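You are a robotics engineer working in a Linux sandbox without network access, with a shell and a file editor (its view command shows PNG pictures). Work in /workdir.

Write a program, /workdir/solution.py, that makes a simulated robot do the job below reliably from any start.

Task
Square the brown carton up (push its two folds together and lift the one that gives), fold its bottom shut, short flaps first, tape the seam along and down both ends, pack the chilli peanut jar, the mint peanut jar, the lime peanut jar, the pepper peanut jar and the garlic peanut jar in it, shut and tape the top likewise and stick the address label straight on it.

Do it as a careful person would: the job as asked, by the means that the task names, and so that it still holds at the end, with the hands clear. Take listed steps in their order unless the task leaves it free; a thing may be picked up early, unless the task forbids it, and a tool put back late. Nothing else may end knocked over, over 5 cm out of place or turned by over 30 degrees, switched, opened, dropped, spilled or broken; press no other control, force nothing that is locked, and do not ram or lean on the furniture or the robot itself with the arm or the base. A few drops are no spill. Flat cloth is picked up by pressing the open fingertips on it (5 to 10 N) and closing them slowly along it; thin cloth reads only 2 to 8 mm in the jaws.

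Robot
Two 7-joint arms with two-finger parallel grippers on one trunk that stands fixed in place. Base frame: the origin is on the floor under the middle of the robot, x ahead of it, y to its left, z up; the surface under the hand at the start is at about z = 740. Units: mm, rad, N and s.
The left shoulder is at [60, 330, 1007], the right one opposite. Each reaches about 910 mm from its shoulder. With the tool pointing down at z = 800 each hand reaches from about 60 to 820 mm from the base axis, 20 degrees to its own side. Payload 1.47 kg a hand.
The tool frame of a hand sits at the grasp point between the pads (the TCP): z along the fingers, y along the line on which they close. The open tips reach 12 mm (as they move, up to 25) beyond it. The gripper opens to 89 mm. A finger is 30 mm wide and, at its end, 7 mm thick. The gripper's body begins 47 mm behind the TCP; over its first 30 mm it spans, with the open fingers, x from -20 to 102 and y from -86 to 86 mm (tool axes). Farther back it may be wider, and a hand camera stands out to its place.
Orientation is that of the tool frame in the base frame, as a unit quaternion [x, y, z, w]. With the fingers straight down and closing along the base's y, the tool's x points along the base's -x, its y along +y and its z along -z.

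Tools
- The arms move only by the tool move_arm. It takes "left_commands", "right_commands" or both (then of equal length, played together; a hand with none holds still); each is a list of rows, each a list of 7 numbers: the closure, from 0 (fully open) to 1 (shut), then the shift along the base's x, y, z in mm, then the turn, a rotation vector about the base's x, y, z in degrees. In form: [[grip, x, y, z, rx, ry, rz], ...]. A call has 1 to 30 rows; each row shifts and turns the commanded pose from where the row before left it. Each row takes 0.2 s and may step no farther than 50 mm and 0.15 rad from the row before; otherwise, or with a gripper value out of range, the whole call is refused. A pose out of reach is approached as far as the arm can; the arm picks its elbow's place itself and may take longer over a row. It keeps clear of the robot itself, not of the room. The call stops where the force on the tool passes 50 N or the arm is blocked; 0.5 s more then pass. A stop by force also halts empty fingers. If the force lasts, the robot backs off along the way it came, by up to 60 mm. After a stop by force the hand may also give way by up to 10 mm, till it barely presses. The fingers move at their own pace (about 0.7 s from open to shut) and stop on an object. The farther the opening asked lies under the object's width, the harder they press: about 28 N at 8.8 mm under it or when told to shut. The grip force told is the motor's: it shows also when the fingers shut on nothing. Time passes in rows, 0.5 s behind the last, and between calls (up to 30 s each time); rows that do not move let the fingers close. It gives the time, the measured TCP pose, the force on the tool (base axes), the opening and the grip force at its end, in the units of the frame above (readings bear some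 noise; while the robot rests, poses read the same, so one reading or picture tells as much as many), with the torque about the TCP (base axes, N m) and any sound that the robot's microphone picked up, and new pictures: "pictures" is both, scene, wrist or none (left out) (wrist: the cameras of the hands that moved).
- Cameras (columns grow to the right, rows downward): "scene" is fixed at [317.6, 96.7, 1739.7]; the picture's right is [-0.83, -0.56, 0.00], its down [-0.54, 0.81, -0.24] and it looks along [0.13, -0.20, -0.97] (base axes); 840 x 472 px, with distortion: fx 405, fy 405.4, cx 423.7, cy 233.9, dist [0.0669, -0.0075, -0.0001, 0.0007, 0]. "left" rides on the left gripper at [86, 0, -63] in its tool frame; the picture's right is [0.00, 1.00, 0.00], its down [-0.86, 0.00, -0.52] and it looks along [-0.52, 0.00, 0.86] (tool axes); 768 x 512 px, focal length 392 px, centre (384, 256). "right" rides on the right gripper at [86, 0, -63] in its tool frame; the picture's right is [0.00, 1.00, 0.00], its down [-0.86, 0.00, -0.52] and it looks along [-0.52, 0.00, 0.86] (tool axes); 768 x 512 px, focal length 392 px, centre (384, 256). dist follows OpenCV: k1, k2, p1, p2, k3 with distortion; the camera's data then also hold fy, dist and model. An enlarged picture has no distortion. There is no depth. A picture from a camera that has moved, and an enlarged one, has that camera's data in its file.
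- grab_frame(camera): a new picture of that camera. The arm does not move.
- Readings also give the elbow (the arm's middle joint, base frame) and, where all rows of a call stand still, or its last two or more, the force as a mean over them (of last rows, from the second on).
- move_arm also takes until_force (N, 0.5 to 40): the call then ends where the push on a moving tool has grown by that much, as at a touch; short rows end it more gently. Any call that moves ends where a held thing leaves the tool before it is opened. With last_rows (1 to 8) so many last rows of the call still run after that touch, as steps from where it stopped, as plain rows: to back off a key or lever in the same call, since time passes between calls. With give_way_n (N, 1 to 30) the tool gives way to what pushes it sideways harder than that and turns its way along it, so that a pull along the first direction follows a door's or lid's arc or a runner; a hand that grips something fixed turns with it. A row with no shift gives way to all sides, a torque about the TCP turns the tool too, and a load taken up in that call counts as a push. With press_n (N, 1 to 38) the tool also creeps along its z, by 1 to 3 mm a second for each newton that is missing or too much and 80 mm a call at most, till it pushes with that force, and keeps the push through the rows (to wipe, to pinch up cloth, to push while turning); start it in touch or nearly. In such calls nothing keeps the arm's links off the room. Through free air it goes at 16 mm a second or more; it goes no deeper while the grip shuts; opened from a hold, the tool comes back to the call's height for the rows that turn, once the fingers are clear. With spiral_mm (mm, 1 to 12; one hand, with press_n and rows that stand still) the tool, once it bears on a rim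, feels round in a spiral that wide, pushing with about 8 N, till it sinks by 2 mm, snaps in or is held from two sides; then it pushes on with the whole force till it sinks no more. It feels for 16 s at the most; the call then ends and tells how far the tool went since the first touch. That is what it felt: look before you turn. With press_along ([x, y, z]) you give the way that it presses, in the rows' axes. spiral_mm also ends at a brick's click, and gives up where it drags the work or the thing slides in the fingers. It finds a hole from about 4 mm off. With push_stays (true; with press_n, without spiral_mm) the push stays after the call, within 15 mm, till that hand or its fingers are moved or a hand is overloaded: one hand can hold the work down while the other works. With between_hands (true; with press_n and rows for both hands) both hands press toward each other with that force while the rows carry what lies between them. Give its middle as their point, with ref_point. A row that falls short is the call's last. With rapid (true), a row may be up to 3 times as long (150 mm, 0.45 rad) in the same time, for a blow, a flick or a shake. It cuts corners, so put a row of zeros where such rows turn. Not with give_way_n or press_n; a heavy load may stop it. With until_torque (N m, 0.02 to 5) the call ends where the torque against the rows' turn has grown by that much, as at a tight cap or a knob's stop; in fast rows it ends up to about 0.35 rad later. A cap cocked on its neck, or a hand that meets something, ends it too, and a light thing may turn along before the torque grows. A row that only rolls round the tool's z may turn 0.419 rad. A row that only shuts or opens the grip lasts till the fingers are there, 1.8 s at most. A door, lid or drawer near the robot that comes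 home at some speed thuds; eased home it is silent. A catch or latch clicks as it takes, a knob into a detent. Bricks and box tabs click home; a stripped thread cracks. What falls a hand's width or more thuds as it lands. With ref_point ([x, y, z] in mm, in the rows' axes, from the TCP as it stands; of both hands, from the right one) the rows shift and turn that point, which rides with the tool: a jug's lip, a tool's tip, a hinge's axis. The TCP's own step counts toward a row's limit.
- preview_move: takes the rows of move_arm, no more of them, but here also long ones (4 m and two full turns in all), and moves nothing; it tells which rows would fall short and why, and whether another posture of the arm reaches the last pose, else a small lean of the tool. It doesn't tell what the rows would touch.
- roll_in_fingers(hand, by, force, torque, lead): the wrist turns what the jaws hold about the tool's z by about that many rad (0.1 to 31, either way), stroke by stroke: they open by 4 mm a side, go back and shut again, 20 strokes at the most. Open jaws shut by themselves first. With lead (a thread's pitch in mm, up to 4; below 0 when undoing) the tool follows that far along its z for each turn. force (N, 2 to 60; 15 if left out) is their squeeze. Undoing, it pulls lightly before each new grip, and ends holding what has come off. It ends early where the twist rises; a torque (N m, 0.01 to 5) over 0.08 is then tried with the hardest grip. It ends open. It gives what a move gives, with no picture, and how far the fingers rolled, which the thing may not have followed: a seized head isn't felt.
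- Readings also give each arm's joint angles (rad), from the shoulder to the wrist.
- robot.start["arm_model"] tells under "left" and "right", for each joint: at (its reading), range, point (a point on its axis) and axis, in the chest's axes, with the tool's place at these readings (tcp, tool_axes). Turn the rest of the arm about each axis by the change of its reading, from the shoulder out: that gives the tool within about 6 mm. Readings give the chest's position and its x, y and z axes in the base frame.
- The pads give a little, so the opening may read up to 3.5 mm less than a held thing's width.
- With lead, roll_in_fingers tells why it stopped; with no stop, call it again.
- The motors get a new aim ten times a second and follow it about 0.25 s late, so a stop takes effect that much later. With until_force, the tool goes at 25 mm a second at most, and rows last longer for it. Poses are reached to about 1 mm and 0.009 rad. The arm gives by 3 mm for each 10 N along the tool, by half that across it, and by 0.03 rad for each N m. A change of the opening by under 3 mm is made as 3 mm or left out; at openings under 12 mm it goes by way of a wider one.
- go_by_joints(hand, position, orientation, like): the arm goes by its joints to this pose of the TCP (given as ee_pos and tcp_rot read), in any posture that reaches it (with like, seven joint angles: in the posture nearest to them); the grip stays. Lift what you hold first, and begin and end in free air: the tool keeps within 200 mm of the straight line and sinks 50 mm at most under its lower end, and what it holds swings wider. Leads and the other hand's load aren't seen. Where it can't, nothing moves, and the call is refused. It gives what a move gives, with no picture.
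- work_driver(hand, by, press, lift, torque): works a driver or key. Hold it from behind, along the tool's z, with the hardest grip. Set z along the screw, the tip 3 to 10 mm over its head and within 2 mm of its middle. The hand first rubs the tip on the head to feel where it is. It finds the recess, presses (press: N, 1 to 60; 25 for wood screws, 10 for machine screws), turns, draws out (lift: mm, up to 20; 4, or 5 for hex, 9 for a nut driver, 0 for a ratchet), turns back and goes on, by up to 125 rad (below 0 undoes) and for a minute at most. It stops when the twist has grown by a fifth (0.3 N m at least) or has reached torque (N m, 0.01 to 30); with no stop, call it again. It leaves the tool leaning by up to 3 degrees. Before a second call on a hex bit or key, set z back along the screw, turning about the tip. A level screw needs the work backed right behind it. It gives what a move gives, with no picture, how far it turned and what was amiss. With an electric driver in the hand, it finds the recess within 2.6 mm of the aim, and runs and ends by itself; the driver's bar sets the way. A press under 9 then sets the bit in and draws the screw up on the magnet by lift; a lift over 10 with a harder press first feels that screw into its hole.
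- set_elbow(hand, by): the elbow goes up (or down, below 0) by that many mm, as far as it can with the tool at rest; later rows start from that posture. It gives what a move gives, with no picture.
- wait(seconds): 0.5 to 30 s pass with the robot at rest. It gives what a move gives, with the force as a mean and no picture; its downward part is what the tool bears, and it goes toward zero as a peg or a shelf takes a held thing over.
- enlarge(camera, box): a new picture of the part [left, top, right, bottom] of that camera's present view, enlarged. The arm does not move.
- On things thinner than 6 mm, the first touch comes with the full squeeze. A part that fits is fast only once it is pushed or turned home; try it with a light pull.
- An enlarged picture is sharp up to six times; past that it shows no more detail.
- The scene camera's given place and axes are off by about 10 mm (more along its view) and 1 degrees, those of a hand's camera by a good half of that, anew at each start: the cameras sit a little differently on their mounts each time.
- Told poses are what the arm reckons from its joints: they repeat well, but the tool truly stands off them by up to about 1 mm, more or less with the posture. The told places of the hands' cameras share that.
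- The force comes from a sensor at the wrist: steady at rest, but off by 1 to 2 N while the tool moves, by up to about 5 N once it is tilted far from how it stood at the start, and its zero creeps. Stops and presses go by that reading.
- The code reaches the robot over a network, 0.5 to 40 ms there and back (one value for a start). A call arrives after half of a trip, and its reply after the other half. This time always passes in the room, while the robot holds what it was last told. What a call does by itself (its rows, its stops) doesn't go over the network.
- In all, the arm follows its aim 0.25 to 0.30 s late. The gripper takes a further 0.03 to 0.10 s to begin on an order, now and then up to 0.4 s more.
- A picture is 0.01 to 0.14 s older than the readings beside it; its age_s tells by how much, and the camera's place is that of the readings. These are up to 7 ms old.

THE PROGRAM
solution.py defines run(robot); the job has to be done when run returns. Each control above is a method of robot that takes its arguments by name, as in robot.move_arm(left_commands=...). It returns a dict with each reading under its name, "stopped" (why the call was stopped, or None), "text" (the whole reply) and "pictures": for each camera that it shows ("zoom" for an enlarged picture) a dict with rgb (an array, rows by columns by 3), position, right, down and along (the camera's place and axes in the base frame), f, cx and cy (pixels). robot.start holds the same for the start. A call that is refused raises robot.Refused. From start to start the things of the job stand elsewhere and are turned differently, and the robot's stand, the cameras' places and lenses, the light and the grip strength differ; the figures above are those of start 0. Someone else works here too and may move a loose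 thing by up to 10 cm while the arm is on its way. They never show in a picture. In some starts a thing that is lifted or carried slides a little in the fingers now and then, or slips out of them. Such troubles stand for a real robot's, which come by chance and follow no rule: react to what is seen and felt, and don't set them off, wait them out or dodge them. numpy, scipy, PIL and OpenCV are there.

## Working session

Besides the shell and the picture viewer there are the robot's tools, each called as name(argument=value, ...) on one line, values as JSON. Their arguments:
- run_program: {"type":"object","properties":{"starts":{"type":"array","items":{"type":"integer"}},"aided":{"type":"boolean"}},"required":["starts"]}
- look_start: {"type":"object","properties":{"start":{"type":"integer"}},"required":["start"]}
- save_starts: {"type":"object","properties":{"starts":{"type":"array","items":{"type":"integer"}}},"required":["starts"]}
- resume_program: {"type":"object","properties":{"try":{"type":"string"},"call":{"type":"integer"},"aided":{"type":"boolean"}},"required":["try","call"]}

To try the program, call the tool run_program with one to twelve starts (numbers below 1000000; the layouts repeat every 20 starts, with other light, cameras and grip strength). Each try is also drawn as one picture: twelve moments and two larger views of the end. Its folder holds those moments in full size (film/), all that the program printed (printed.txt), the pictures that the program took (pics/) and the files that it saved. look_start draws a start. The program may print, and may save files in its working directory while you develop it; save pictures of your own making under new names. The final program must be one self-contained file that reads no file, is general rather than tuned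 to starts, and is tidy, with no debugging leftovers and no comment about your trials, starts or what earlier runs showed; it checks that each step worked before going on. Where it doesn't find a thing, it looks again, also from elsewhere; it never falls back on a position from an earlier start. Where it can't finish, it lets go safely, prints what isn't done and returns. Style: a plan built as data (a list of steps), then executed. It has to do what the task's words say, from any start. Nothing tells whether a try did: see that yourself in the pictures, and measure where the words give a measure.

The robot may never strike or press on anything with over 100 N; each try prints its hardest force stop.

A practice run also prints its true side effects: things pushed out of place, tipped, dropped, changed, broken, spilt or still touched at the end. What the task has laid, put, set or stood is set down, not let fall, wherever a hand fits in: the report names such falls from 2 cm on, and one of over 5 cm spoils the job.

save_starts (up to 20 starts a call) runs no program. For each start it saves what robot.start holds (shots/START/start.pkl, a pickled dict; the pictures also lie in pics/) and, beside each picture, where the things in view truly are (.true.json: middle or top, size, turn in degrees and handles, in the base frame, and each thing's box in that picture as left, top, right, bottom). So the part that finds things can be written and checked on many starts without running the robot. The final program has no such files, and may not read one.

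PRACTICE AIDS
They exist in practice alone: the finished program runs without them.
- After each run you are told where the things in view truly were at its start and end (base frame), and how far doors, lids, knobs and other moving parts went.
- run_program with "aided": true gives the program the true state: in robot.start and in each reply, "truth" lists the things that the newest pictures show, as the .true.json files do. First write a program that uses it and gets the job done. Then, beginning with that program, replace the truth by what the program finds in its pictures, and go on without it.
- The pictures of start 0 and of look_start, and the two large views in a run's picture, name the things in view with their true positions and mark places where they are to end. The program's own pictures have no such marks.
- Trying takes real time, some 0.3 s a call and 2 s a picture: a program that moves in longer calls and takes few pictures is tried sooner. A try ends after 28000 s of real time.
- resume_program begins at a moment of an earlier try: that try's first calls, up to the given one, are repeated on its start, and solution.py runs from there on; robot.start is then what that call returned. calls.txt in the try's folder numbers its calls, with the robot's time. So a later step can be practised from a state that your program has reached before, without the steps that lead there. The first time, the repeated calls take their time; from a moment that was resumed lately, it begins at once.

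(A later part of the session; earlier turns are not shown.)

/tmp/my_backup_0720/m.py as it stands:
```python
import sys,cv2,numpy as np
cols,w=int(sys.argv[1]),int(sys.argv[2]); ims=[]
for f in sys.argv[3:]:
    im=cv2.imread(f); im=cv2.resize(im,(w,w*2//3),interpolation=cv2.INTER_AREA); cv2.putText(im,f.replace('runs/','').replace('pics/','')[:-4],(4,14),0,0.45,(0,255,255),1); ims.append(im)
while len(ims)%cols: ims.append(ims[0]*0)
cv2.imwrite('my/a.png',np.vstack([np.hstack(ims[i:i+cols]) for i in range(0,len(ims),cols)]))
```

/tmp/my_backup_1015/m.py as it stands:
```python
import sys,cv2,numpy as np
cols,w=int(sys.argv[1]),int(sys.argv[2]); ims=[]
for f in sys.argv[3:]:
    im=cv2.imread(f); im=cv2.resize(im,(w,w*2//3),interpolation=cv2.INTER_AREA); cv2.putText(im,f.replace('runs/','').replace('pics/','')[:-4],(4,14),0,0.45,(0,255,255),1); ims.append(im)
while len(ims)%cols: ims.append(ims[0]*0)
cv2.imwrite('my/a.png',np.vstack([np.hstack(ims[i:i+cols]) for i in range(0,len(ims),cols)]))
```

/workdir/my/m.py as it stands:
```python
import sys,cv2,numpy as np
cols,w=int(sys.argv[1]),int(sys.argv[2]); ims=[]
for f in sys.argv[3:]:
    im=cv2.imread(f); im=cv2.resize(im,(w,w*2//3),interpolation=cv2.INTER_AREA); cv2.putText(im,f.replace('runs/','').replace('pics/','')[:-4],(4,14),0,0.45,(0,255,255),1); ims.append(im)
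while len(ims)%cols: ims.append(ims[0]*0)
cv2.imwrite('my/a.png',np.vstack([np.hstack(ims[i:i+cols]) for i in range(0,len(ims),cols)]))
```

View /workdir/my/b.png

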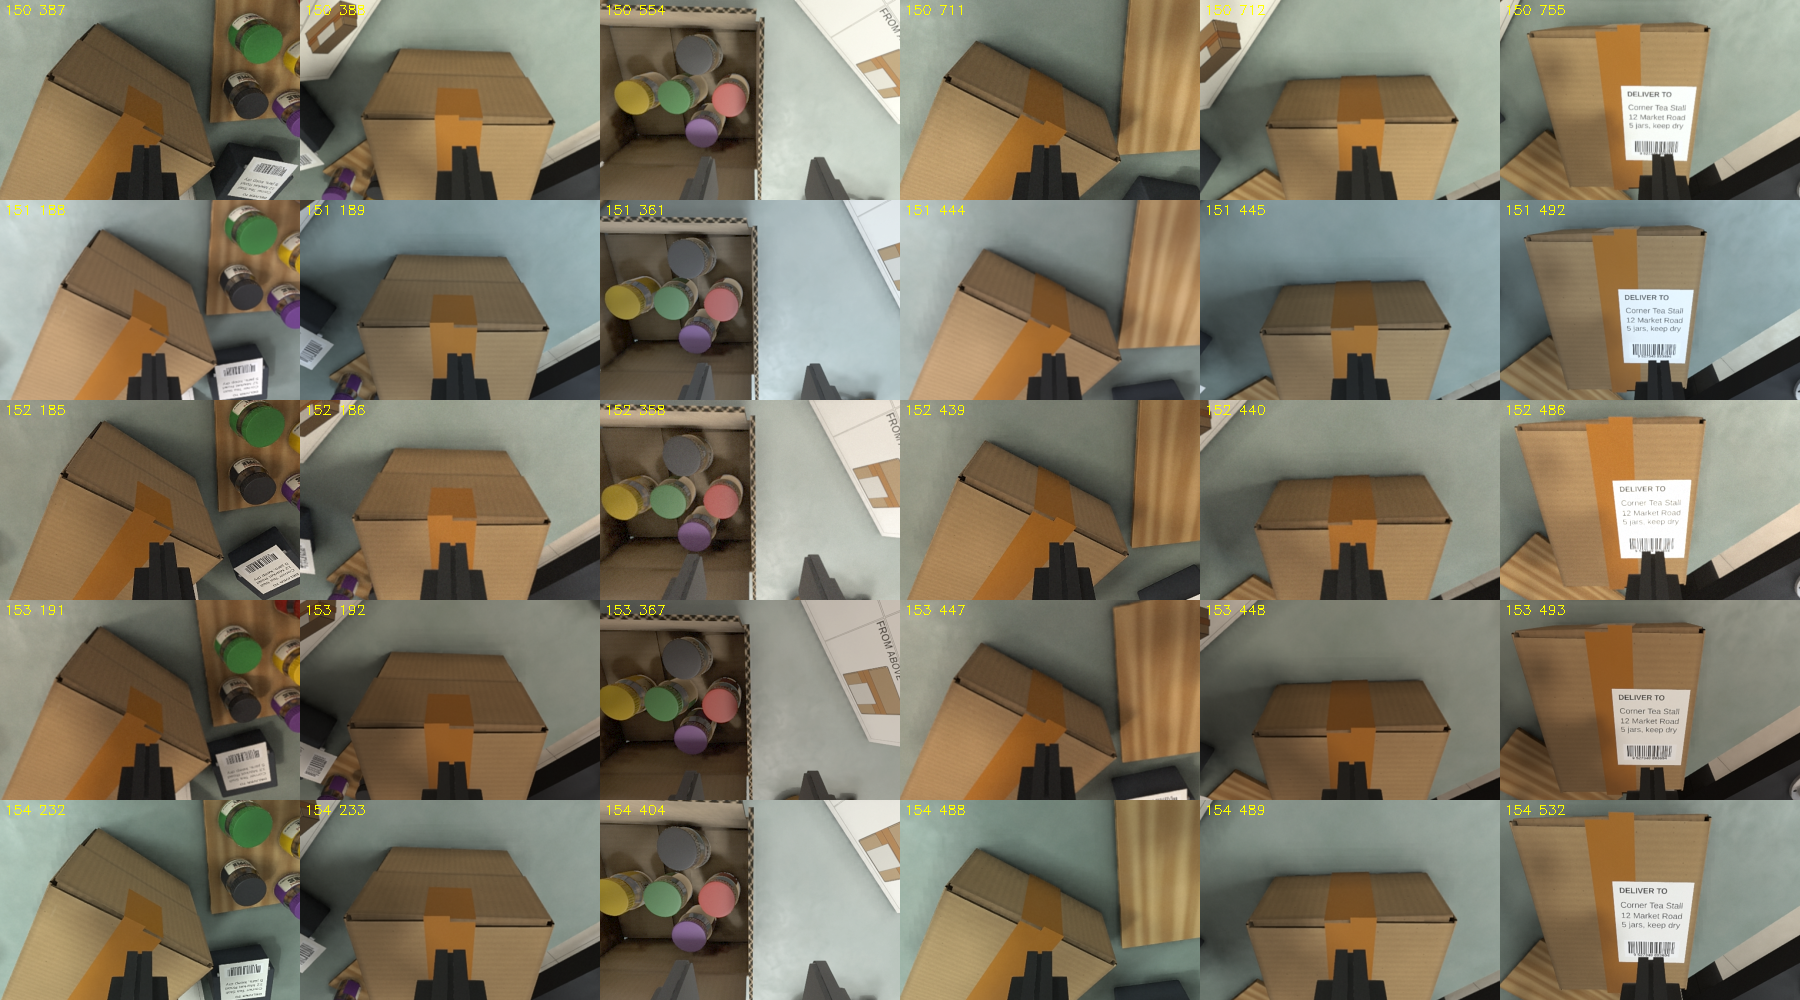

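View /workdir/my/a.png

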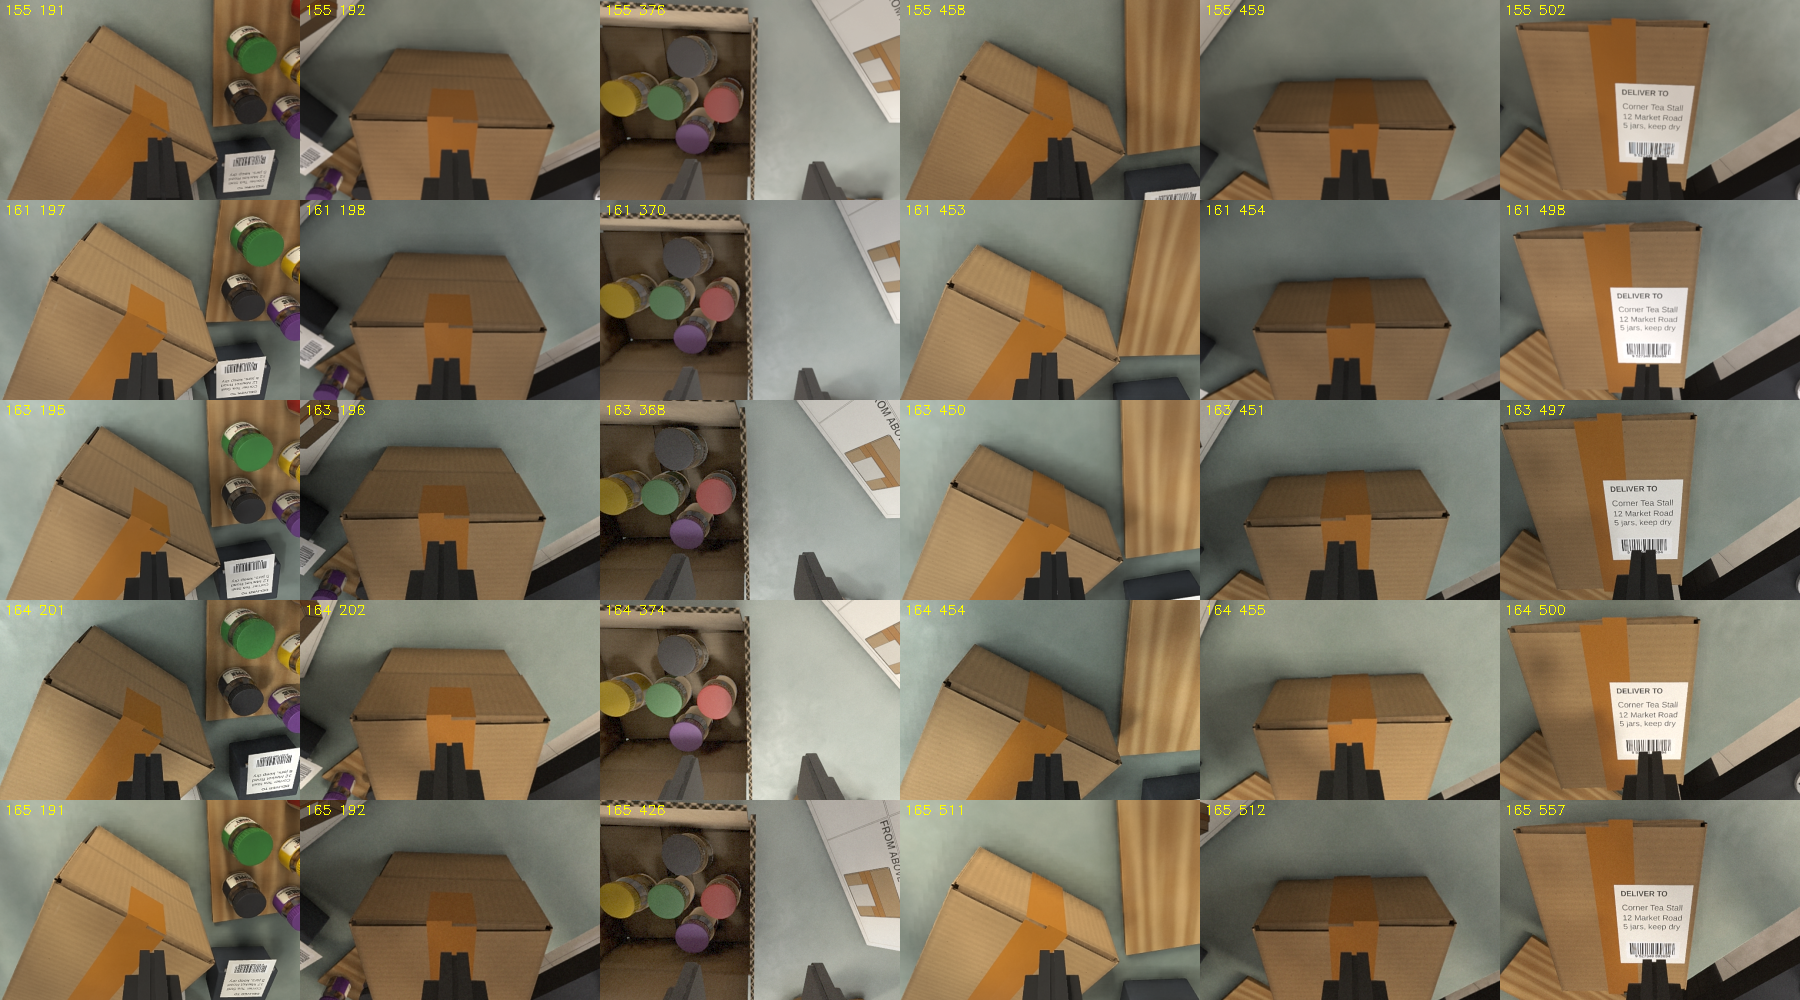

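View /workdir/runs/134_start150/film.png

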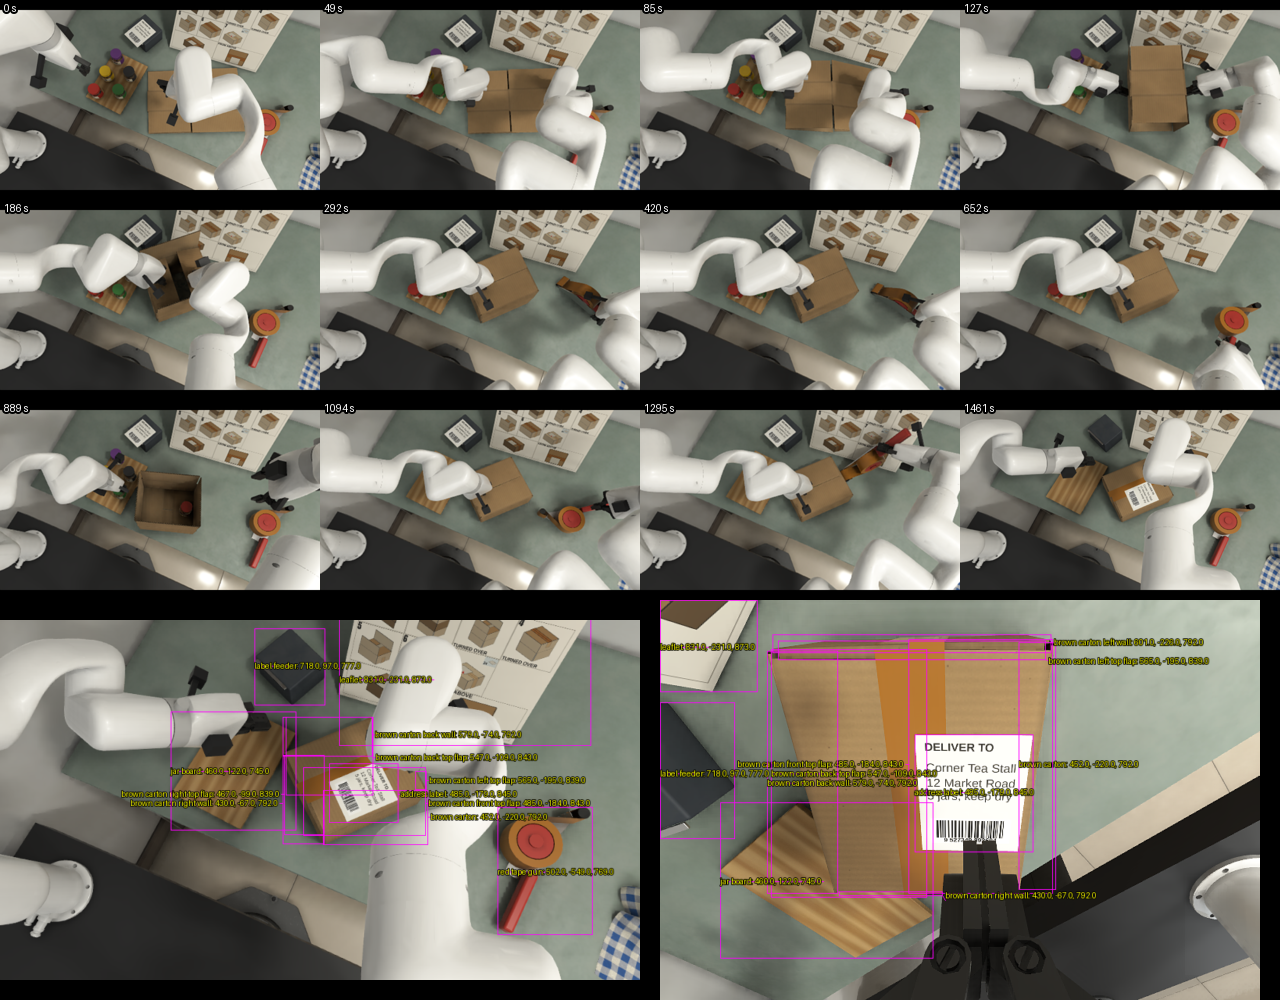

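```bash
cd /workdir; ls runs/134_start150; head -5 runs/134_start150/calls.txt | cut -c1-250; for s in 150 154 155 164 165; do echo == $s; cat runs/134_start$s/printed.txt; grep -nE "left the|held thing|thud" runs/134_start$s/calls.txt | cut -c1-220; done; cmp solution.py my/solution_134.txt && echo same
```

```text
calls.txt
film
film.png
pics
printed.txt
solution.py
1 1.4 s go_by_joints
2 3.4 s go_by_joints
3 4.5 s move_arm
4 6.3 s move_arm
5 8.5 s move_arm
== 150
Trying again: the fold does not rise.
Trying again: the tape gun has slipped out of the fingers.
Trying again: the tape gun has slipped out of the fingers.
Trying again: the tape gun has slipped out of the fingers.
The carton is packed, taped and labelled.
== 154
Trying again: the tape gun has slipped out of the fingers.
The carton is packed, taped and labelled.
== 155
Trying again: the lime jar has slipped out of the fingers.
The carton is packed, taped and labelled.
== 164
Trying again: something is in the way of the fingers.
The carton is packed, taped and labelled.
== 165
Trying again: the pepper jar has slipped out of the fingers.
The carton is packed, taped and labelled.
same
```

```bash
cd /workdir; cat my/p2_b.py | grep -vE "#dev$|^\s*(show|snap|joints|peek)\("
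```

```text
# ---------------------------------------------------------------- the tape gun
# The gun's own axes, from its handle: x toward the head, y toward the roll, z up as it lies.

GUN_GRIP, GUN_LEAN = V(45, 0, 1), -33     # the TCP on the handle, and the hand's lean about the line on which it closes
HANDLE_WIDTH, HANDLE_HEIGHT = 22.0, 34.0
TO_ROLLER, ROLLER_RADIUS = V(191.5, -33.5, 0), 12.0
ROLLER_END = Shape('roller', [('dark', drum(0, 0, ROLLER_RADIUS, (26,)) @ rx(90).T)], 6)
END_WALL, LID = 118.6, 5.0                # the outer faces, from the carton's middle and from its upper hinges
FAR, TOP, NEAR = (1, 0), (0, 1), (-1, 0)  # the outward normals (u, z) of the three faces that take tape


def roller_at(carton, u, z, tilt, push=(0, 0), longer=0, lean=GUN_LEAN):
    """The pose that has the roller at u, z over the seam while the carton bears on it with the force given.

    With a positive tilt the gun's head points toward the far end.
    """
    gun = np.stack([V(sin(tilt), 0, -cos(tilt)), V(cos(tilt), 0, sin(tilt)), V(0, -1, 0)], 1)
    lever = gun @ (TO_ROLLER + V(longer, 0, 0))
    force, soft = V(push[0], 0, push[1]), unit(np.cross(lever, V(0, 1, 0)))
    give = 1.5 * (force @ soft) * soft + 0.55 * force
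    return Pose(carton.point(*(V(u, 0, z) - give - lever)), carton.R @ gun @ ry(lean) @ DOWN, 0)


def over_gun(gun, up, opening, R=ry(GUN_LEAN) @ DOWN):
    return gun.hand(GUN_GRIP + up * UP, R, opening, part=(0, 0, 0))


def gun_way(carton):
    """The stations at which the gun is swung round low over the table, and then raised and turned upright."""
    stations = [((510, -560, TABLE + 100), rz(35)), ((550, -550, TABLE + 110), rz(125)),
                ((610, -480, carton.origin[2] + 170), rz(138) @ ry(30) @ rx(-45))]
    return [Pose(V(*p), R @ ry(GUN_LEAN) @ DOWN, 0) for p, R in stations] + [roller_at(carton, 150, 60, -30)]


def grasp_gun(arms, grip, width=HANDLE_WIDTH):
    """Brings the open fingers down to a pose at the gun's handle and shuts them."""
    arms.move('right', grip.shifted(80 * UP), grip.shifted(15 * UP), step=25)
    arms.move('right', grip, step=5)
    arms.grasp('right', GUN.name, width)


def lay_gun(job, grip):
    """Lowers the gun onto the table, lets go of it and looks that it lies at its place."""
    arms = job.arms
    arms.move('right', grip.opened(0).shifted(UP), step=5, rest=1, until_force=12)
    arms.release('right', grip.opening)
    arms.move('right', grip.shifted(40 * UP), grip.shifted(120 * UP), step=25, rest=1)
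    gun = job.find(GUN, job.gun_home, 'right')
    arms.move('right', grip.opened(0).shifted(240 * UP))
    if not gun.near(job.gun_home, 35, 12):
        raise Missed('the tape gun does not lie at its place')
    job.gun = gun


# A way in which the gun can come to rest: its look, the shift and the turn of the grip on its handle, the handle's
# width in that grip, and the roll that takes it toward its next side.
Rest = namedtuple('Rest', 'shape shift turn width roll')


def tipped(pitch, roll, up, *parts):
    return [points @ (ry(pitch) @ rx(roll)).T + up * UP for points in parts]


def on_its_roll(pitch, up, turn, roll):
    """The gun as it stands on its tape roll, with its head down by the pitch and its handle so much higher."""
    handle, tape, grip = tipped(pitch, -90, up, HANDLE, drum(*GUN_ROLL, 54, (-23, 23)), V(14, 0, 0))
    shape = GUN._replace(parts=[('red', handle), ('brown or red', tape)])
    return Rest(shape, grip - GUN_GRIP, turn, HANDLE_HEIGHT, rx(roll))


def plate_up():
    """The gun as it lies under its side plate, which hides all but the handle's end and the rim of the roll."""
    handle, rim, grip = tipped(-4, 180, -8, np.minimum(HANDLE, 35), box((112, 148), (68, 78), (-24,)), V(35, 0, -3))
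    shape = GUN._replace(parts=[('red', handle), ('brown', rim)])
    return Rest(shape, grip - GUN_GRIP, 0, HANDLE_WIDTH, ry(-20) @ rx(72))


FLAT = Rest(GUN, V(0, 0, 0), 0, HANDLE_WIDTH, None)
RESTS = [FLAT, on_its_roll(-20, 3, 180, 45), on_its_roll(49, 137, 0, 72), plate_up()]
ROLLING_PLACE = Frame((450, -510, TABLE + 29), -5)
REACHES = 685, 865    # how far from its shoulder an upright and a slanting hand get at the table


def spot_gun(job):
    """Looks from several places for the gun's handle, then for the rest of it. Returns its frame and its rest."""
    arms, views, found = job.arms, [], []
    places = [Frame(job.gun_home.origin + (x, 0, 0), 0) for x in (430, 200, 60)]
    with suppress(OutOfReach):
        arms.rise('right', TABLE + 300)
    arms.set_jaws('right', 0)
    for place, pitch in zip(places, (-20, -8, -8)):
        arms.swing('right', eye_on(place.point(-110, 0, 0), 470, 180, pitch), POSTURES['over fallen gun'])
        views += job.look('right', rows=ABOVE_FINGERS)
    for rest, (view, place) in product(RESTS, zip(views, places)):
        handle, _ = GUN._replace(parts=rest.shape.parts[:1]).locate([view], place, 240, 90)
        found += [(*rest.shape.locate(views, Frame(handle.origin, wrap(handle.yaw + turn)), 42, 30), rest)
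                  for turn in (0, 180)]
    gun, fit, rest = max(found, key=lambda entry: entry[1] + 0.2 * (entry[2] is FLAT))
    if fit < GUN.least_fit:
        raise Failed('the tape gun is not to be found lying so that it can be taken')
    return gun, rest


def roll_gun(arms, rest):
    """Rolls the gun sideways, sets it down, lets it tip onto its next side and turns the fingers out from under it."""
    upright = rz(rest.turn) @ AHEAD
    R = rest.roll @ upright
    arms.move('right', over_gun(ROLLING_PLACE, 100, 0, R), over_gun(ROLLING_PLACE, 70, 0, R), step=15, turn=5, rest=1)
    arms.tare('right')
    arms.shift('right', -64 * UP, step=3, until_force=2.5)
    arms.release('right', rest.width + 14)
    free = arms.aim['right'].toward(Pose(arms.aim['right'].p + 20 * UP, upright, JAWS), 0.45)
    drawn = free.shifted(-60 * free.R[:, 2])
    arms.move('right', free, drawn, step=5, turn=3)
    arms.move('right', drawn.shifted(120 * UP), over_gun(ROLLING_PLACE, 220, free.opening, upright), step=25)


def within_reach(pose):
    """The pose, drawn in to where the right arm reaches with ease."""
    return pose.shifted(rz(bearing('right', pose.p)) @ V(min(620 - stretch('right', pose.p), 0), 0, 0))


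def over_fallen_gun(arms, pose):
    roll = V(0, 0, 0, 0, 0, 0, np.radians(wrap(bearing('right', pose.p) - pose.facing())))
    arms.swing('right', within_reach(pose.at_height(TABLE + 300)), POSTURES['over fallen gun'] + roll)


def draw_gun_near(arms, part):
    """Reaches out with a slanting hand for a part of the gun, pinches it or bears on it, and draws the gun nearer."""
    outward, slant = bearing('right', part.origin), np.interp(stretch('right', part.origin), REACHES, (3, 45))
    fingers = rz(outward) @ V(sin(slant), 0, -cos(slant))
    closing = unit(np.cross(fingers, rz(outward + wrap(part.yaw - outward, 180))[:, 0]))
    grip = Pose(part.origin, np.stack([np.cross(closing, fingers), closing, fingers], 1), 60)
    grip = grip.shifted(max(TABLE + 7 - hand_outline(grip)[:, 2].min(), 0) * UP)
    before = grip.shifted(-30 * fingers)
    over_fallen_gun(arms, grip)
    arms.tare('right')
    if arms.move('right', before.shifted(70 * UP), before, grip, step=10, until_force=5):
        arms.press('right', -UP, 8)
    else:
        arms.set_jaws('right', HANDLE_WIDTH - 4)
    arms.shift('right', rz(outward) @ V(-170, 0, 0), step=6, until_force=15)
    arms.set_jaws('right', grip.opening)
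    arms.shift('right', 100 * UP, step=15)


def bring_gun_home(job):
    """Finds the gun that has slipped in the fingers or out of them, turns it roll up and lays it at its place."""
    arms, home = job.arms, job.gun_home

    def facing(gun):
        towards = bearing('right', gun.origin)
        return towards + np.clip(wrap(gun.yaw + rest.turn - towards), -165, 165)

    def grip(gun, up):
        return over_gun(gun.shifted(*rest.shift), up, 54, rz(facing(gun) - gun.yaw) @ AHEAD)

    def above(gun):
        over_fallen_gun(arms, grip(gun, 0))
        return dict(right=[within_reach(grip(gun, 140))])

    for _ in range(8):
        gun, rest = spot_gun(job)
        if stretch('right', grip(gun, 0).p) > min(REACHES):
            handle, head = [gun.shifted(*points.mean(0)) for _, points in rest.shape.parts]
            draw_gun_near(arms, handle if stretch('right', handle.origin) < max(REACHES) else head)
            continue
        with suppress(Missed, Unseen):
            gun = job.close_in(rest.shape, gun, above)
            grasp_gun(arms, grip(gun, 0), rest.width)
            arms.shift('right', 70 * UP, step=8)
            there = home if rest is FLAT else ROLLING_PLACE
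            start, end = [Frame(grip(frame, 70).p, facing(frame)) for frame in (gun, there)]
            way = [start.toward(end, t) for t in (0.25, 0.5, 0.75, 1)]
            arms.move('right', *[Pose(frame.origin, frame.R @ AHEAD, 0) for frame in way], step=25, turn=5.5)
            if rest is FLAT:
                return lay_gun(job, grip(home, 0))
            roll_gun(arms, rest)
    raise Failed('the tape gun cannot be laid at its place')


def take_gun(job):
    """Takes the gun by its handle and turns it upright over the carton."""
    arms = job.arms
    if not job.gun:
        arms.press('left', -UP, 22)
        bring_gun_home(job)
        job.carton = find_seam(*job.look('left'), job.carton, 20, 12) or job.carton
    arms.swing('right', over_gun(job.gun, 200, 0), POSTURES['over gun'])
    gun = job.close_in(GUN, job.gun, lambda frame: dict(right=[over_gun(frame, 110, 54)]))
    grasp_gun(arms, over_gun(gun, 0, 54))
    job.gun, job.gun_home = None, job.gun_home or gun
    arms.move('right', over_gun(gun, 70, 0), step=8)
    arms.move('right', *gun_way(job.carton), step=25, turn=5.5)


class Roller:
    """Rolls the gun over the carton's faces, and corrects its aim by what it sees and feels."""

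    def __init__(self, job):
        self.job, self.arms, self.carton = job, job.arms, job.carton
        self.longer, self.lean, self.proud = 3.0, GUN_LEAN - 5.5, {FAR: -2.0, TOP: 0.0, NEAR: 0.0}

    def pose(self, face, at, force=0, gap=0, tilt=None):
        """The roller on a face, at a place u along the top or z down an end."""
        spot = V(at, LID) if face == TOP else V(face[0] * END_WALL, at)
        if tilt is None:
            tilt = {FAR: -37, TOP: np.interp(at, [-END_WALL, -80, 0], [28, 15, 0]), NEAR: 73}[face]
        middle = spot + (ROLLER_RADIUS + gap + self.proud[face]) * V(*face)
        return roller_at(self.carton, *middle, tilt, force * V(*face), self.longer, self.lean)

    def aloft(self, u, z, tilt):
        """The roller in the air, on the side of the seam that is away from the left hand."""
        return roller_at(self.carton.shifted(0, -20, 0), u, z, tilt, (0, 0), self.longer, self.lean)

    def hop(self, *poses):
        self.arms.move('right', *poses, step=14, turn=5)
        self.arms.tare('right')

    def sight(self):
        """Shows the roller to the left camera, over the seam, and learns how the gun sits in the fingers."""
        u, gap = 5, 18
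        aimed = self.carton.shifted(u, 0, LID + ROLLER_RADIUS + gap)
        self.hop(self.pose(TOP, 60, gap=40, tilt=-20), self.pose(TOP, u, gap=gap, tilt=-15))
        for _ in range(5):
            view, = self.job.look('left')
            seen, fit = ROLLER_END.locate([view], aimed, 48, 0)
            eye, end = aimed.local(view.place), aimed.local(seen.point(0, -26, 0))
            _, v, z = eye + (end - eye) * eye[0] / (eye[0] - end[0]) + V(0, 26, 0)
            if fit < 0:
                break
            self.lean -= np.degrees(v / TO_ROLLER[0])
            self.longer -= z
            if fit > 0.5 and np.hypot(v, z) < 4.5:
                return
            self.hop(self.pose(TOP, u, gap=gap, tilt=-15))
        raise Failed('the roller is not to be seen over the seam')

    def press(self, face, at, force):
        """Rolls to a place, and returns once the roller presses there."""
        for _ in range(8):
            self.arms.move('right', self.pose(face, at, force), step=6, turn=3, rest=1)
            felt = (self.arms.force('right') @ self.carton.R)[::2] @ face
            excess = np.clip((felt - force) * (1.2 if face == FAR else 0.5), -3.5, 4)
            if face == TOP:
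                self.longer += excess
            else:
                self.proud[face] += excess
            if felt > 0.7 * force:
                return
        raise Failed('the roller does not meet the carton')

    def lay(self, face, *places, force=6.5):
        """Rolls from place to place. Returns whether tape was heard to unwind on each stretch, and not to break."""
        unwound = True
        for at in places:
            before = len(self.arms.heard)
            self.press(face, at, force)
            unwound &= 'rip' in self.arms.heard[before:]
        return unwound and 'snap' not in self.arms.heard

    def cut(self, leg):
        """Tips the gun until its blade is heard to cut the tape at the near end."""
        self.arms.heard = ''
        for z in (-leg, -leg - 5):
            self.arms.move('right', self.pose(NEAR, z, 4, tilt=55), step=5, turn=2.5)
            for tilt in (47, 44, 41, 38):
                self.arms.move('right', self.pose(NEAR, z, 4, tilt=tilt), step=5, turn=2.5, rest=1)
                if 'snap' in self.arms.heard or DRY:
                    self.arms.move('right', self.pose(NEAR, z, gap=35, tilt=tilt), step=8)
                    return True
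        self.arms.move('right', self.pose(NEAR, -leg, gap=35, tilt=45), step=8)
        return False


def across_seam(carton, gap):
    return on_flap(carton, (HOLD_U, SHORT, 3), (0, -1, 0), ry(-15) @ ACROSS, 90, SHORT, gap)


def beside_seam(carton, gap):
    return carton.hand((-40, 66, LID + gap), rx(-42) @ ACROSS, part=(-15, 0, tips(0)))


def hold_down(job, finger):
    """Holds the shut carton down with the left hand; finger(carton, gap) is its pose at a gap over the flaps."""
    arms, carton = job.arms, job.carton
    if np.linalg.norm(arms.aim['left'].p - finger(carton, 0).p) > 40:
        arms.move('left', arms.aim['left'].shifted(20 * UP), finger(carton, 20), finger(carton, 3), step=15)
        arms.tare('left')
        arms.move('left', finger(carton, -10), step=4, rest=2)
    arms.press('left', -UP, 22)


def run_strip(job, roller, leg):
    """Runs a strip up the far end, along the seam and down the near end. Returns whether it lies there in one piece."""
    carton, pose, edge = job.carton, roller.pose, END_WALL - 12
    hold_down(job, across_seam)
    roller.sight()
    job.arms.free_elbow('right')
    roller.hop(pose(TOP, 60, gap=30, tilt=-20), pose(TOP, END_WALL + 26, gap=25, tilt=-30), pose(FAR, -leg - 2, gap=12))
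    roller.press(FAR, -leg - 2, 6)
    job.arms.heard = ''
    whole = roller.lay(FAR, -25, -3, force=6)
    roller.hop(pose(FAR, -3, gap=5), pose(FAR, LID + 22, tilt=-30), pose(TOP, edge, gap=8))
    if not whole:
        return False
    roller.press(TOP, edge, 4.5)
    roller.press(TOP, 80, 6.5)
    if not roller.lay(TOP, 45):
        return False
    hold_down(job, beside_seam)
    whole = roller.lay(TOP, 0, -45, -78, -edge)
    roller.hop(pose(TOP, -edge, gap=6), pose(TOP, -END_WALL - 18, gap=3, tilt=50), pose(NEAR, -4, gap=9))
    roller.press(NEAR, -4, 6.5)
    whole &= roller.lay(NEAR, -leg)
    whole &= roller.cut(leg)
    roller.hop(roller.aloft(-170, 50, 25))
    whole &= find_seam(*job.look('left'), carton, 4, 1.5) is None or DRY
    roller.hop(roller.aloft(0, 60, 0), roller.aloft(150, 60, -30))
    return whole


def tape_seam(job, leg):
    """Tapes the seam; over a strip that has broken or missed it, runs another."""
    if not job.arms.holds['right']:
        take_gun(job)
    roller = Roller(job)
    for shorter in (0, 2, 4, 6):
        if run_strip(job, roller, leg - shorter):
            return
        print('The strip does not lie in one piece along the seam.')
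    raise Failed('the seam cannot be taped')


def put_gun_back(job):
    """Takes the left hand off the carton, and lays the gun where it was."""
    arms, home, here = job.arms, job.gun_home, job.arms.aim['left']
    arms.move('left', here.shifted(20 * UP), here.shifted(V(-60, 130, 130)))
    try:
        arms.move('right', *gun_way(job.carton)[::-1], over_gun(home, 70, 0), step=25, turn=5.5)
        lay_gun(job, over_gun(home, 0, 54))
    except (Missed, Unseen) as trouble:
        print('Trying again: %s.' % trouble)
        bring_gun_home(job)


def ends_taped(job):
    """Returns whether both ends of the carton have tape under the seam, told by its colour against the card."""
    arms, ends = job.arms, ((-END_WALL, 32, 'left looking'), (END_WALL, 180, 'over label'))
    for h, (u, turn, posture) in zip(HANDS, ends):
        arms.swing(h, eye_on(job.carton.point(u, 0, -10), 240, job.carton.yaw + turn, 35), POSTURES[posture])
    job.carton = job.find(standing(job.carton, LID), job.carton, *HANDS)

    def contrast(view, u):
        def colour(across):
            points = V(*[job.carton.point(u, v, z) for v in across for z in range(-24, -9, 2)])
            return np.median([map_coordinates(layer, view.pixels(points).T, order=1) for layer in view.logs.T], 1)

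        return np.linalg.norm(colour((-10, 0, 10)) - colour((-65, -55, 55, 65)))

    return min(map(contrast, job.look(*HANDS), (-END_WALL, END_WALL))) > 0.15


def check_tape(job, leg):
    """Tapes the seam once more if the tape does not reach down both ends."""
    if job.gun and ends_taped(job):
        return
    print('The tape does not reach down both ends.')
    tape_seam(job, leg)
    put_gun_back(job)
    if not ends_taped(job):
        raise Failed('the tape does not hold on the ends')
```

```bash
cd /workdir; ls runs/134_start150/pics/*.png | xargs -n1 basename | tr '\n' ' '; echo; awk '{printf "%s:%s:%s ", $1,$2,substr($4,1,4)}' runs/134_start150/calls.txt | fold -w 4000 | head -2 | cut -c1-5200; ls runs/134_start150/film
```

```text
000_left.png 000_right.png 000_scene.png 003_left.png 003_right.png 004_left.png 004_right.png 006_left.png 006_right.png 007_left.png 007_right.png 008_left.png 008_right.png 017_left.png 018_right.png 019_left.png 020_right.png 043_left.png 044_right.png 045_left.png 046_right.png 110_left.png 111_right.png 118_left.png 119_right.png 141_left.png 145_right.png 159_right.png 161_right.png 163_right.png 168_right.png 170_right.png 172_right.png 182_right.png 184_right.png 186_right.png 191_right.png 193_right.png 195_right.png 199_right.png 209_right.png 211_right.png 213_right.png 218_right.png 222_right.png 224_right.png 228_right.png 232_right.png 242_right.png 244_right.png 246_right.png 251_right.png 255_right.png 272_right.png 274_right.png 276_right.png 281_right.png 298_right.png 300_right.png 302_right.png 307_right.png 316_right.png 318_left.png 322_right.png 333_left.png 336_left.png 370_left.png 381_right.png 385_left.png 386_right.png 387_left.png 388_right.png 393_left.png 394_right.png 410_left.png 411_right.png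 426_left.png 427_right.png 433_left.png 434_right.png 442_left.png 443_left.png 449_left.png 450_right.png 458_left.png 463_left.png 464_left.png 470_left.png 471_right.png 479_left.png 483_left.png 484_left.png 490_left.png 491_right.png 500_left.png 504_left.png 505_left.png 511_left.png 512_right.png 520_left.png 525_left.png 526_left.png 532_left.png 533_right.png 541_left.png 546_left.png 547_right.png 553_left.png 554_right.png 571_left.png 575_right.png 588_right.png 590_right.png 592_right.png 596_right.png 606_right.png 608_left.png 612_right.png 626_right.png 628_right.png 630_right.png 635_right.png 645_right.png 647_left.png 651_right.png 660_left.png 663_left.png 694_left.png 705_right.png 709_left.png 710_right.png 711_left.png 712_right.png 718_right.png 724_right.png 727_right.png 728_right.png 731_right.png 755_right.png 
1:1.4:go_b 2:3.4:go_b 3:4.5:move 4:6.3:move 5:8.5:move 6:10.9:move 7:13.3:move 8:30.8:move 9:33.4:go_b 10:37.0:go_b 11:38.6:move 12:39.6:wait 13:39.7:grab 14:39.7:grab 15:40.6:grab 16:40.7:grab 17:43.2:move 18:44.2:wait 19:47.2:move 20:49.1:move 21:50.5:move 22:52.1:move 23:53.7:move 24:55.2:move 25:56.8:move 26:58.4:move 27:62.1:move 28:64.5:move 29:65.3:move 30:66.3:go_b 31:67.5:go_b 32:69.2:move 33:70.3:wait 34:70.3:grab 35:70.3:grab 36:71.1:grab 37:71.2:grab 38:73.4:move 39:74.5:wait 40:77.4:move 41:79.4:move 42:80.8:move 43:82.3:move 44:83.9:move 45:85.5:move 46:87.0:move 47:88.6:move 48:90.1:move 49:91.7:move 50:93.3:move 51:94.8:move 52:98.2:move 53:99.2:wait 54:100.3:move 55:101.5:move 56:102.7:move 57:103.8:move 58:105.0:move 59:106.3:move 60:108.1:move 61:109.8:move 62:111.6:move 63:113.0:move 64:114.7:move 65:116.7:move 66:118.3:move 67:120.8:move 68:122.0:move 69:126.6:move 70:127.6:wait 71:129.6:move 72:130.7:move 73:133.1:move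 74:134.5:move 75:135.6:move 76:137.7:move 77:138.7:wait 78:140.3:move 79:146.9:move 80:147.6:move 81:149.0:move 82:150.0:move 83:151.1:move 84:153.8:move 85:155.4:go_b 86:158.1:go_b 87:159.9:move 88:160.9:wait 89:160.9:grab 90:161.0:grab 91:163.2:move 92:164.4:move 93:168.0:move 94:169.5:move 95:171.1:move 96:171.1:grab 97:171.2:grab 98:175.9:go_b 99:177.5:move 100:178.9:move 101:179.9:wait 102:182.9:move 103:185.8:move 104:188.4:move 105:191.2:move 106:195.5:move 107:197.9:move 108:202.7:move 109:205.7:move 110:206.8:move 111:208.0:move 112:209.2:move 113:210.7:move 114:211.9:move 115:211.9:grab 116:215.0:go_b 117:216.7:move 118:217.7:wait 119:217.7:grab 120:221.0:move 121:222.1:move 122:223.3:move 123:226.4:move 124:230.8:move 125:232.2:move 126:233.6:move 127:234.8:move 128:236.7:move 129:237.5:move 130:240.5:go_b 131:240.6:grab 132:242.7:go_b 133:242.7:grab 134:244.0:go_b 135:244.1:grab 136:277.1:go_b 137:278.9:move 138:279.9:wait 139:279.9:grab 140:282.0:move 141:282.0:grab 142:284.8:move 143:284.8:grab 144:288.7:move 145:289.9:move 146:291.3:move 147:292.3:move 148:293.9:move 149:295.8:move 150:297.0:move 151:298.9:go_b 152:298.9:grab 153:300.2:go_b 154:300.3:grab 155:301.6:go_b 156:301.6:grab 157:333.8:go_b 158:336.3:move 159:337.4:wait 160:337.4:grab 161:339.4:move 162:339.5:grab 163:341.7:move 164:341.8:grab 165:344.0:go_b 166:345.8:move 167:346.9:wait 168:346.9:grab 169:349.6:move 170:350.7:move 171:351.5:move 172:353.8:move 173:355.5:move 174:357.6:move 175:358.8:move 176:360.8:go_b 177:360.8:grab 178:362.9:go_b 179:363.0:grab 180:364.3:go_b 181:364.3:grab 182:397.2:go_b 183:399.8:move 184:400.8:wait 185:400.9:grab 186:402.8:go_b 187:404.6:move 188:405.6:wait 189:405.6:grab 190:407.6:move 191:407.6:grab 192:409.4:go_b 193:411.1:move 194:412.2:wait 195:412.2:grab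 196:414.1:go_b 197:415.9:move 198:416.9:wait 199:417.0:grab 200:419.5:move 201:420.7:move 202:421.5:move 203:423.7:move 204:425.3:move 205:427.2:move 206:428.4:move 207:430.2:go_b 208:430.2:grab 209:431.6:go_b 210:431.6:grab 211:432.9:go_b 212:433.0:grab 213:465.7:go_b 214:468.3:move 215:469.4:wait 216:469.4:grab 217:471.4:go_b 218:473.1:move 219:474.2:wait 220:474.2:grab 221:477.1:move 222:478.3:move 223:479.5:move 224:481.8:move 225:484.8:move 226:489.0:move 227:490.0:wait 228:494.3:move 229:495.7:move 230:496.7:move 231:502.2:move 232:505.1:move 233:506.1:move 234:507.5:move 235:509.3:go_b 236:509.4:grab 237:510.7:go_b 238:510.8:grab 239:512.1:go_b 240:512.1:grab 241:547.5:go_b 242:549.3:move 243:550.4:wait 244:550.4:grab 245:553.1:move 246:554.2:move 247:555.4:move 248:557.8:move 249:559.3:move 250:562.5:move 251:563.5:wait 252:566.4:move 253:567.8:move 254:568.8:move 255:573.1:move 256:575.5:move 257:576.5:move 258:577.6:move 259:582.8:go_b 260:582.9:grab 261:584.2:go_b 262:584.2:grab 263:585.5:go_b 264:585.6:grab 265:617.8:go_b 266:619.6:move 267:620.6:wait 268:620.6:grab 269:623.1:move 270:624.3:move 271:625.5:move 272:627.8:move 273:629.2:move 274:632.8:move 275:633.7:move 276:635.7:move 277:635.7:grab 278:637.7:m
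ove 279:637.7:grab 280:642.0:go_b 281:643.5:move 282:644.6:wait 283:644.6:grab 284:647.2:move 285:648.4:move 286:649.5:move 287:651.9:move 288:658.5:move 289:662.2:move 290:663.4:move 291:667.0:move 292:668.0:wait 293:668.0:grab 294:669.0:move 295:670.0:wait 296:670.1:grab 297:675.2:move 298:676.3:wait 299:677.8:move 300:679.6:move 301:681.2:move 302:684.5:move 303:685.6:wait 304:686.7:move 305:688.5:move 306:690.5:move 307:693.0:move 308:694.1:wait 309:695.6:move 310:696.8:move 311:699.2:move 312:702.5:move 313:705.3:move 314:708.3:move 315:712.5:move 316:713.5:wait 317:714.9:move 318:715.8:move 319:716.8:move 320:717.8:move 321:720.1:move 322:723.3:move 323:725.3:move 324:726.6:move 325:728.4:move 326:731.0:move 327:732.1:wait 328:732.1:grab 329:738.8:move 330:740.7:move 331:741.8:wait 332:743.5:move 333:750.1:move 334:754.4:move 335:758.0:move 336:759.5:move 337:761.5:move 338:761.5:grab 339:763.6:move 340:765.4:go_b 341:768.0:go_b 342:768.0:grab 343:768.1:grab 344:768.7:grab 345:768.7:grab 346:771.5:go_b 347:774.6:go_b 348:775.5:move 349:776.6:wait 350:776.6:grab 351:776.7:grab 352:779.1:move 353:780.1:wait 354:782.1:move 355:783.3:move 356:789.8:move 357:790.6:move 358:792.0:move 359:793.1:move 360:794.3:move 361:797.8:move 362:799.7:go_b 363:800.8:go_b 364:801.8:move 365:802.8:wait 366:802.9:grab 367:802.9:grab 368:805.4:move 369:806.4:wait 370:808.4:move 371:809.5:move 372:816.1:move 373:817.7:move 374:819.0:move 375:820.2:move 376:821.4:move 377:823.9:move 378:827.1:go_b 379:829.6:go_b 380:831.1:move 381:832.2:wait 382:832.2:grab 383:832.3:grab 384:834.5:move 385:835.9:move 386:839.4:move 387:840.4:move 388:841.8:move 389:841.8:grab 390:841.8:grab 391:844.2:move 392:846.7:go_b 393:847.5:move 394:852.8:go_b 395:854.5:move 396:855.6:wait 397:855.6:grab 398:855.7:grab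 399:860.4:move 400:861.9:move 401:863.1:move 402:865.1:move 403:867.9:go_b 404:868.0:grab 405:868.2:grab 406:870.0:move 407:873.4:move 408:874.4:wait 409:877.6:move 410:878.8:move 411:880.8:move 412:882.9:move 413:883.0:grab 414:886.1:go_b 415:887.9:move 416:888.9:wait 417:888.9:grab 418:889.0:grab 419:893.5:move 420:894.7:move 421:895.9:move 422:897.8:move 423:899.3:go_b 424:899.3:grab 425:899.6:grab 426:900.6:move 427:904.0:move 428:905.0:wait 429:908.2:move 430:909.2:move 431:911.2:move 432:913.3:move 433:913.4:grab 434:914.8:go_b 435:917.1:move 436:918.1:wait 437:918.1:grab 438:918.3:grab 439:922.7:move 440:924.2:move 441:925.4:move 442:927.3:move 443:929.4:go_b 444:929.5:grab 445:929.9:grab 446:931.8:move 447:935.1:move 448:936.2:wait 449:939.2:move 450:940.2:move 451:941.9:move 452:944.1:move 453:944.1:grab 454:947.6:go_b 455:949.4:move 456:950.4:wait 457:950.5:grab 458:950.5:grab 459:955.2:move 460:956.8:move 461:957.9:move 462:960.0:move 463:965.6:go_b 464:965.6:grab 465:966.0:grab 466:967.1:move 467:970.5:move 468:971.5:wait 469:974.6:move 470:975.6:move 471:977.5:move 472:979.7:move 473:979.7:grab 474:983.6:go_b 475:985.9:move 476:987.0:wait 477:987.0:grab 478:987.1:grab 479:991.8:move 480:993.5:move 481:994.6:move 482:996.7:move 483:998.5:go_b 484:998.6:grab 485:999.1:grab 486:1000.3:move 487:1003.7:move 488:1004.7:wait 489:1007.8:move 490:1008.8:move 491:1010.7:move 492:1012.9:move 493:1013.0:grab 494:1017.6:go_b 495:1020.5:go_b 496:1021.5:move 497:1022.5:wait 498:1022.6:grab 499:1022.6:grab 500:1025.2:move 501:1026.4:move 502:1030.8:move 503:1032.3:move 504:1033.9:move 505:1033.9:grab 506:1033.9:grab 507:1039.1:go_b 508:1040.6:move 509:1042.0:move 510:1043.0:wait 511:1046.0:move 512:1049.0:move 513:1051.5:move 514:1054.3:move 515:1058.7:move 516:1061.0:move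 517:1065.8:move 518:1068.8:move 519:1070.0:move 520:1071.5:move 521:1072.7:move 522:1072.7:grab 523:1074.7:go_b 524:1076.0:move 525:1077.1:wait 526:1077.1:grab 527:1079.8:move 528:1081.0:move 529:1082.1:move 530:1084.5:move 531:1091.5:move 532:1092.8:move 533:1094.2:move 534:1095.3:move 535:1096.9:move 536:1097.7:move 537:1100.8:go_b 538:1100.9:grab 539:1102.2:go_b 540:1102.3:grab 541:1103.6:
00_0s.png
01_49s.png
02_85s.png
03_127s.png
04_186s.png
05_292s.png
06_420s.png
07_652s.png
08_889s.png
09_1094s.png
10_1295s.png
11_1461s.png
```

```bash
cd /workdir; P=runs/134_start150/pics; python3 my/m.py 5 380 $(for n in 145 159 161 163 168 170 172 182 184 186 191 193 195 199 209 211 213 218 222 224 228 232 242 244 246; do echo $P/${n}_right.png; done); cp my/a.png my/b.png; python3 my/m.py 5 380 $(for n in 251 255 272 274 276 281 298 300 302 307 316 322 575 588 590 592 596 606 612 626 628 630 635 645 651; do echo $P/${n}_right.png; done)
```

```text
(no output)
```

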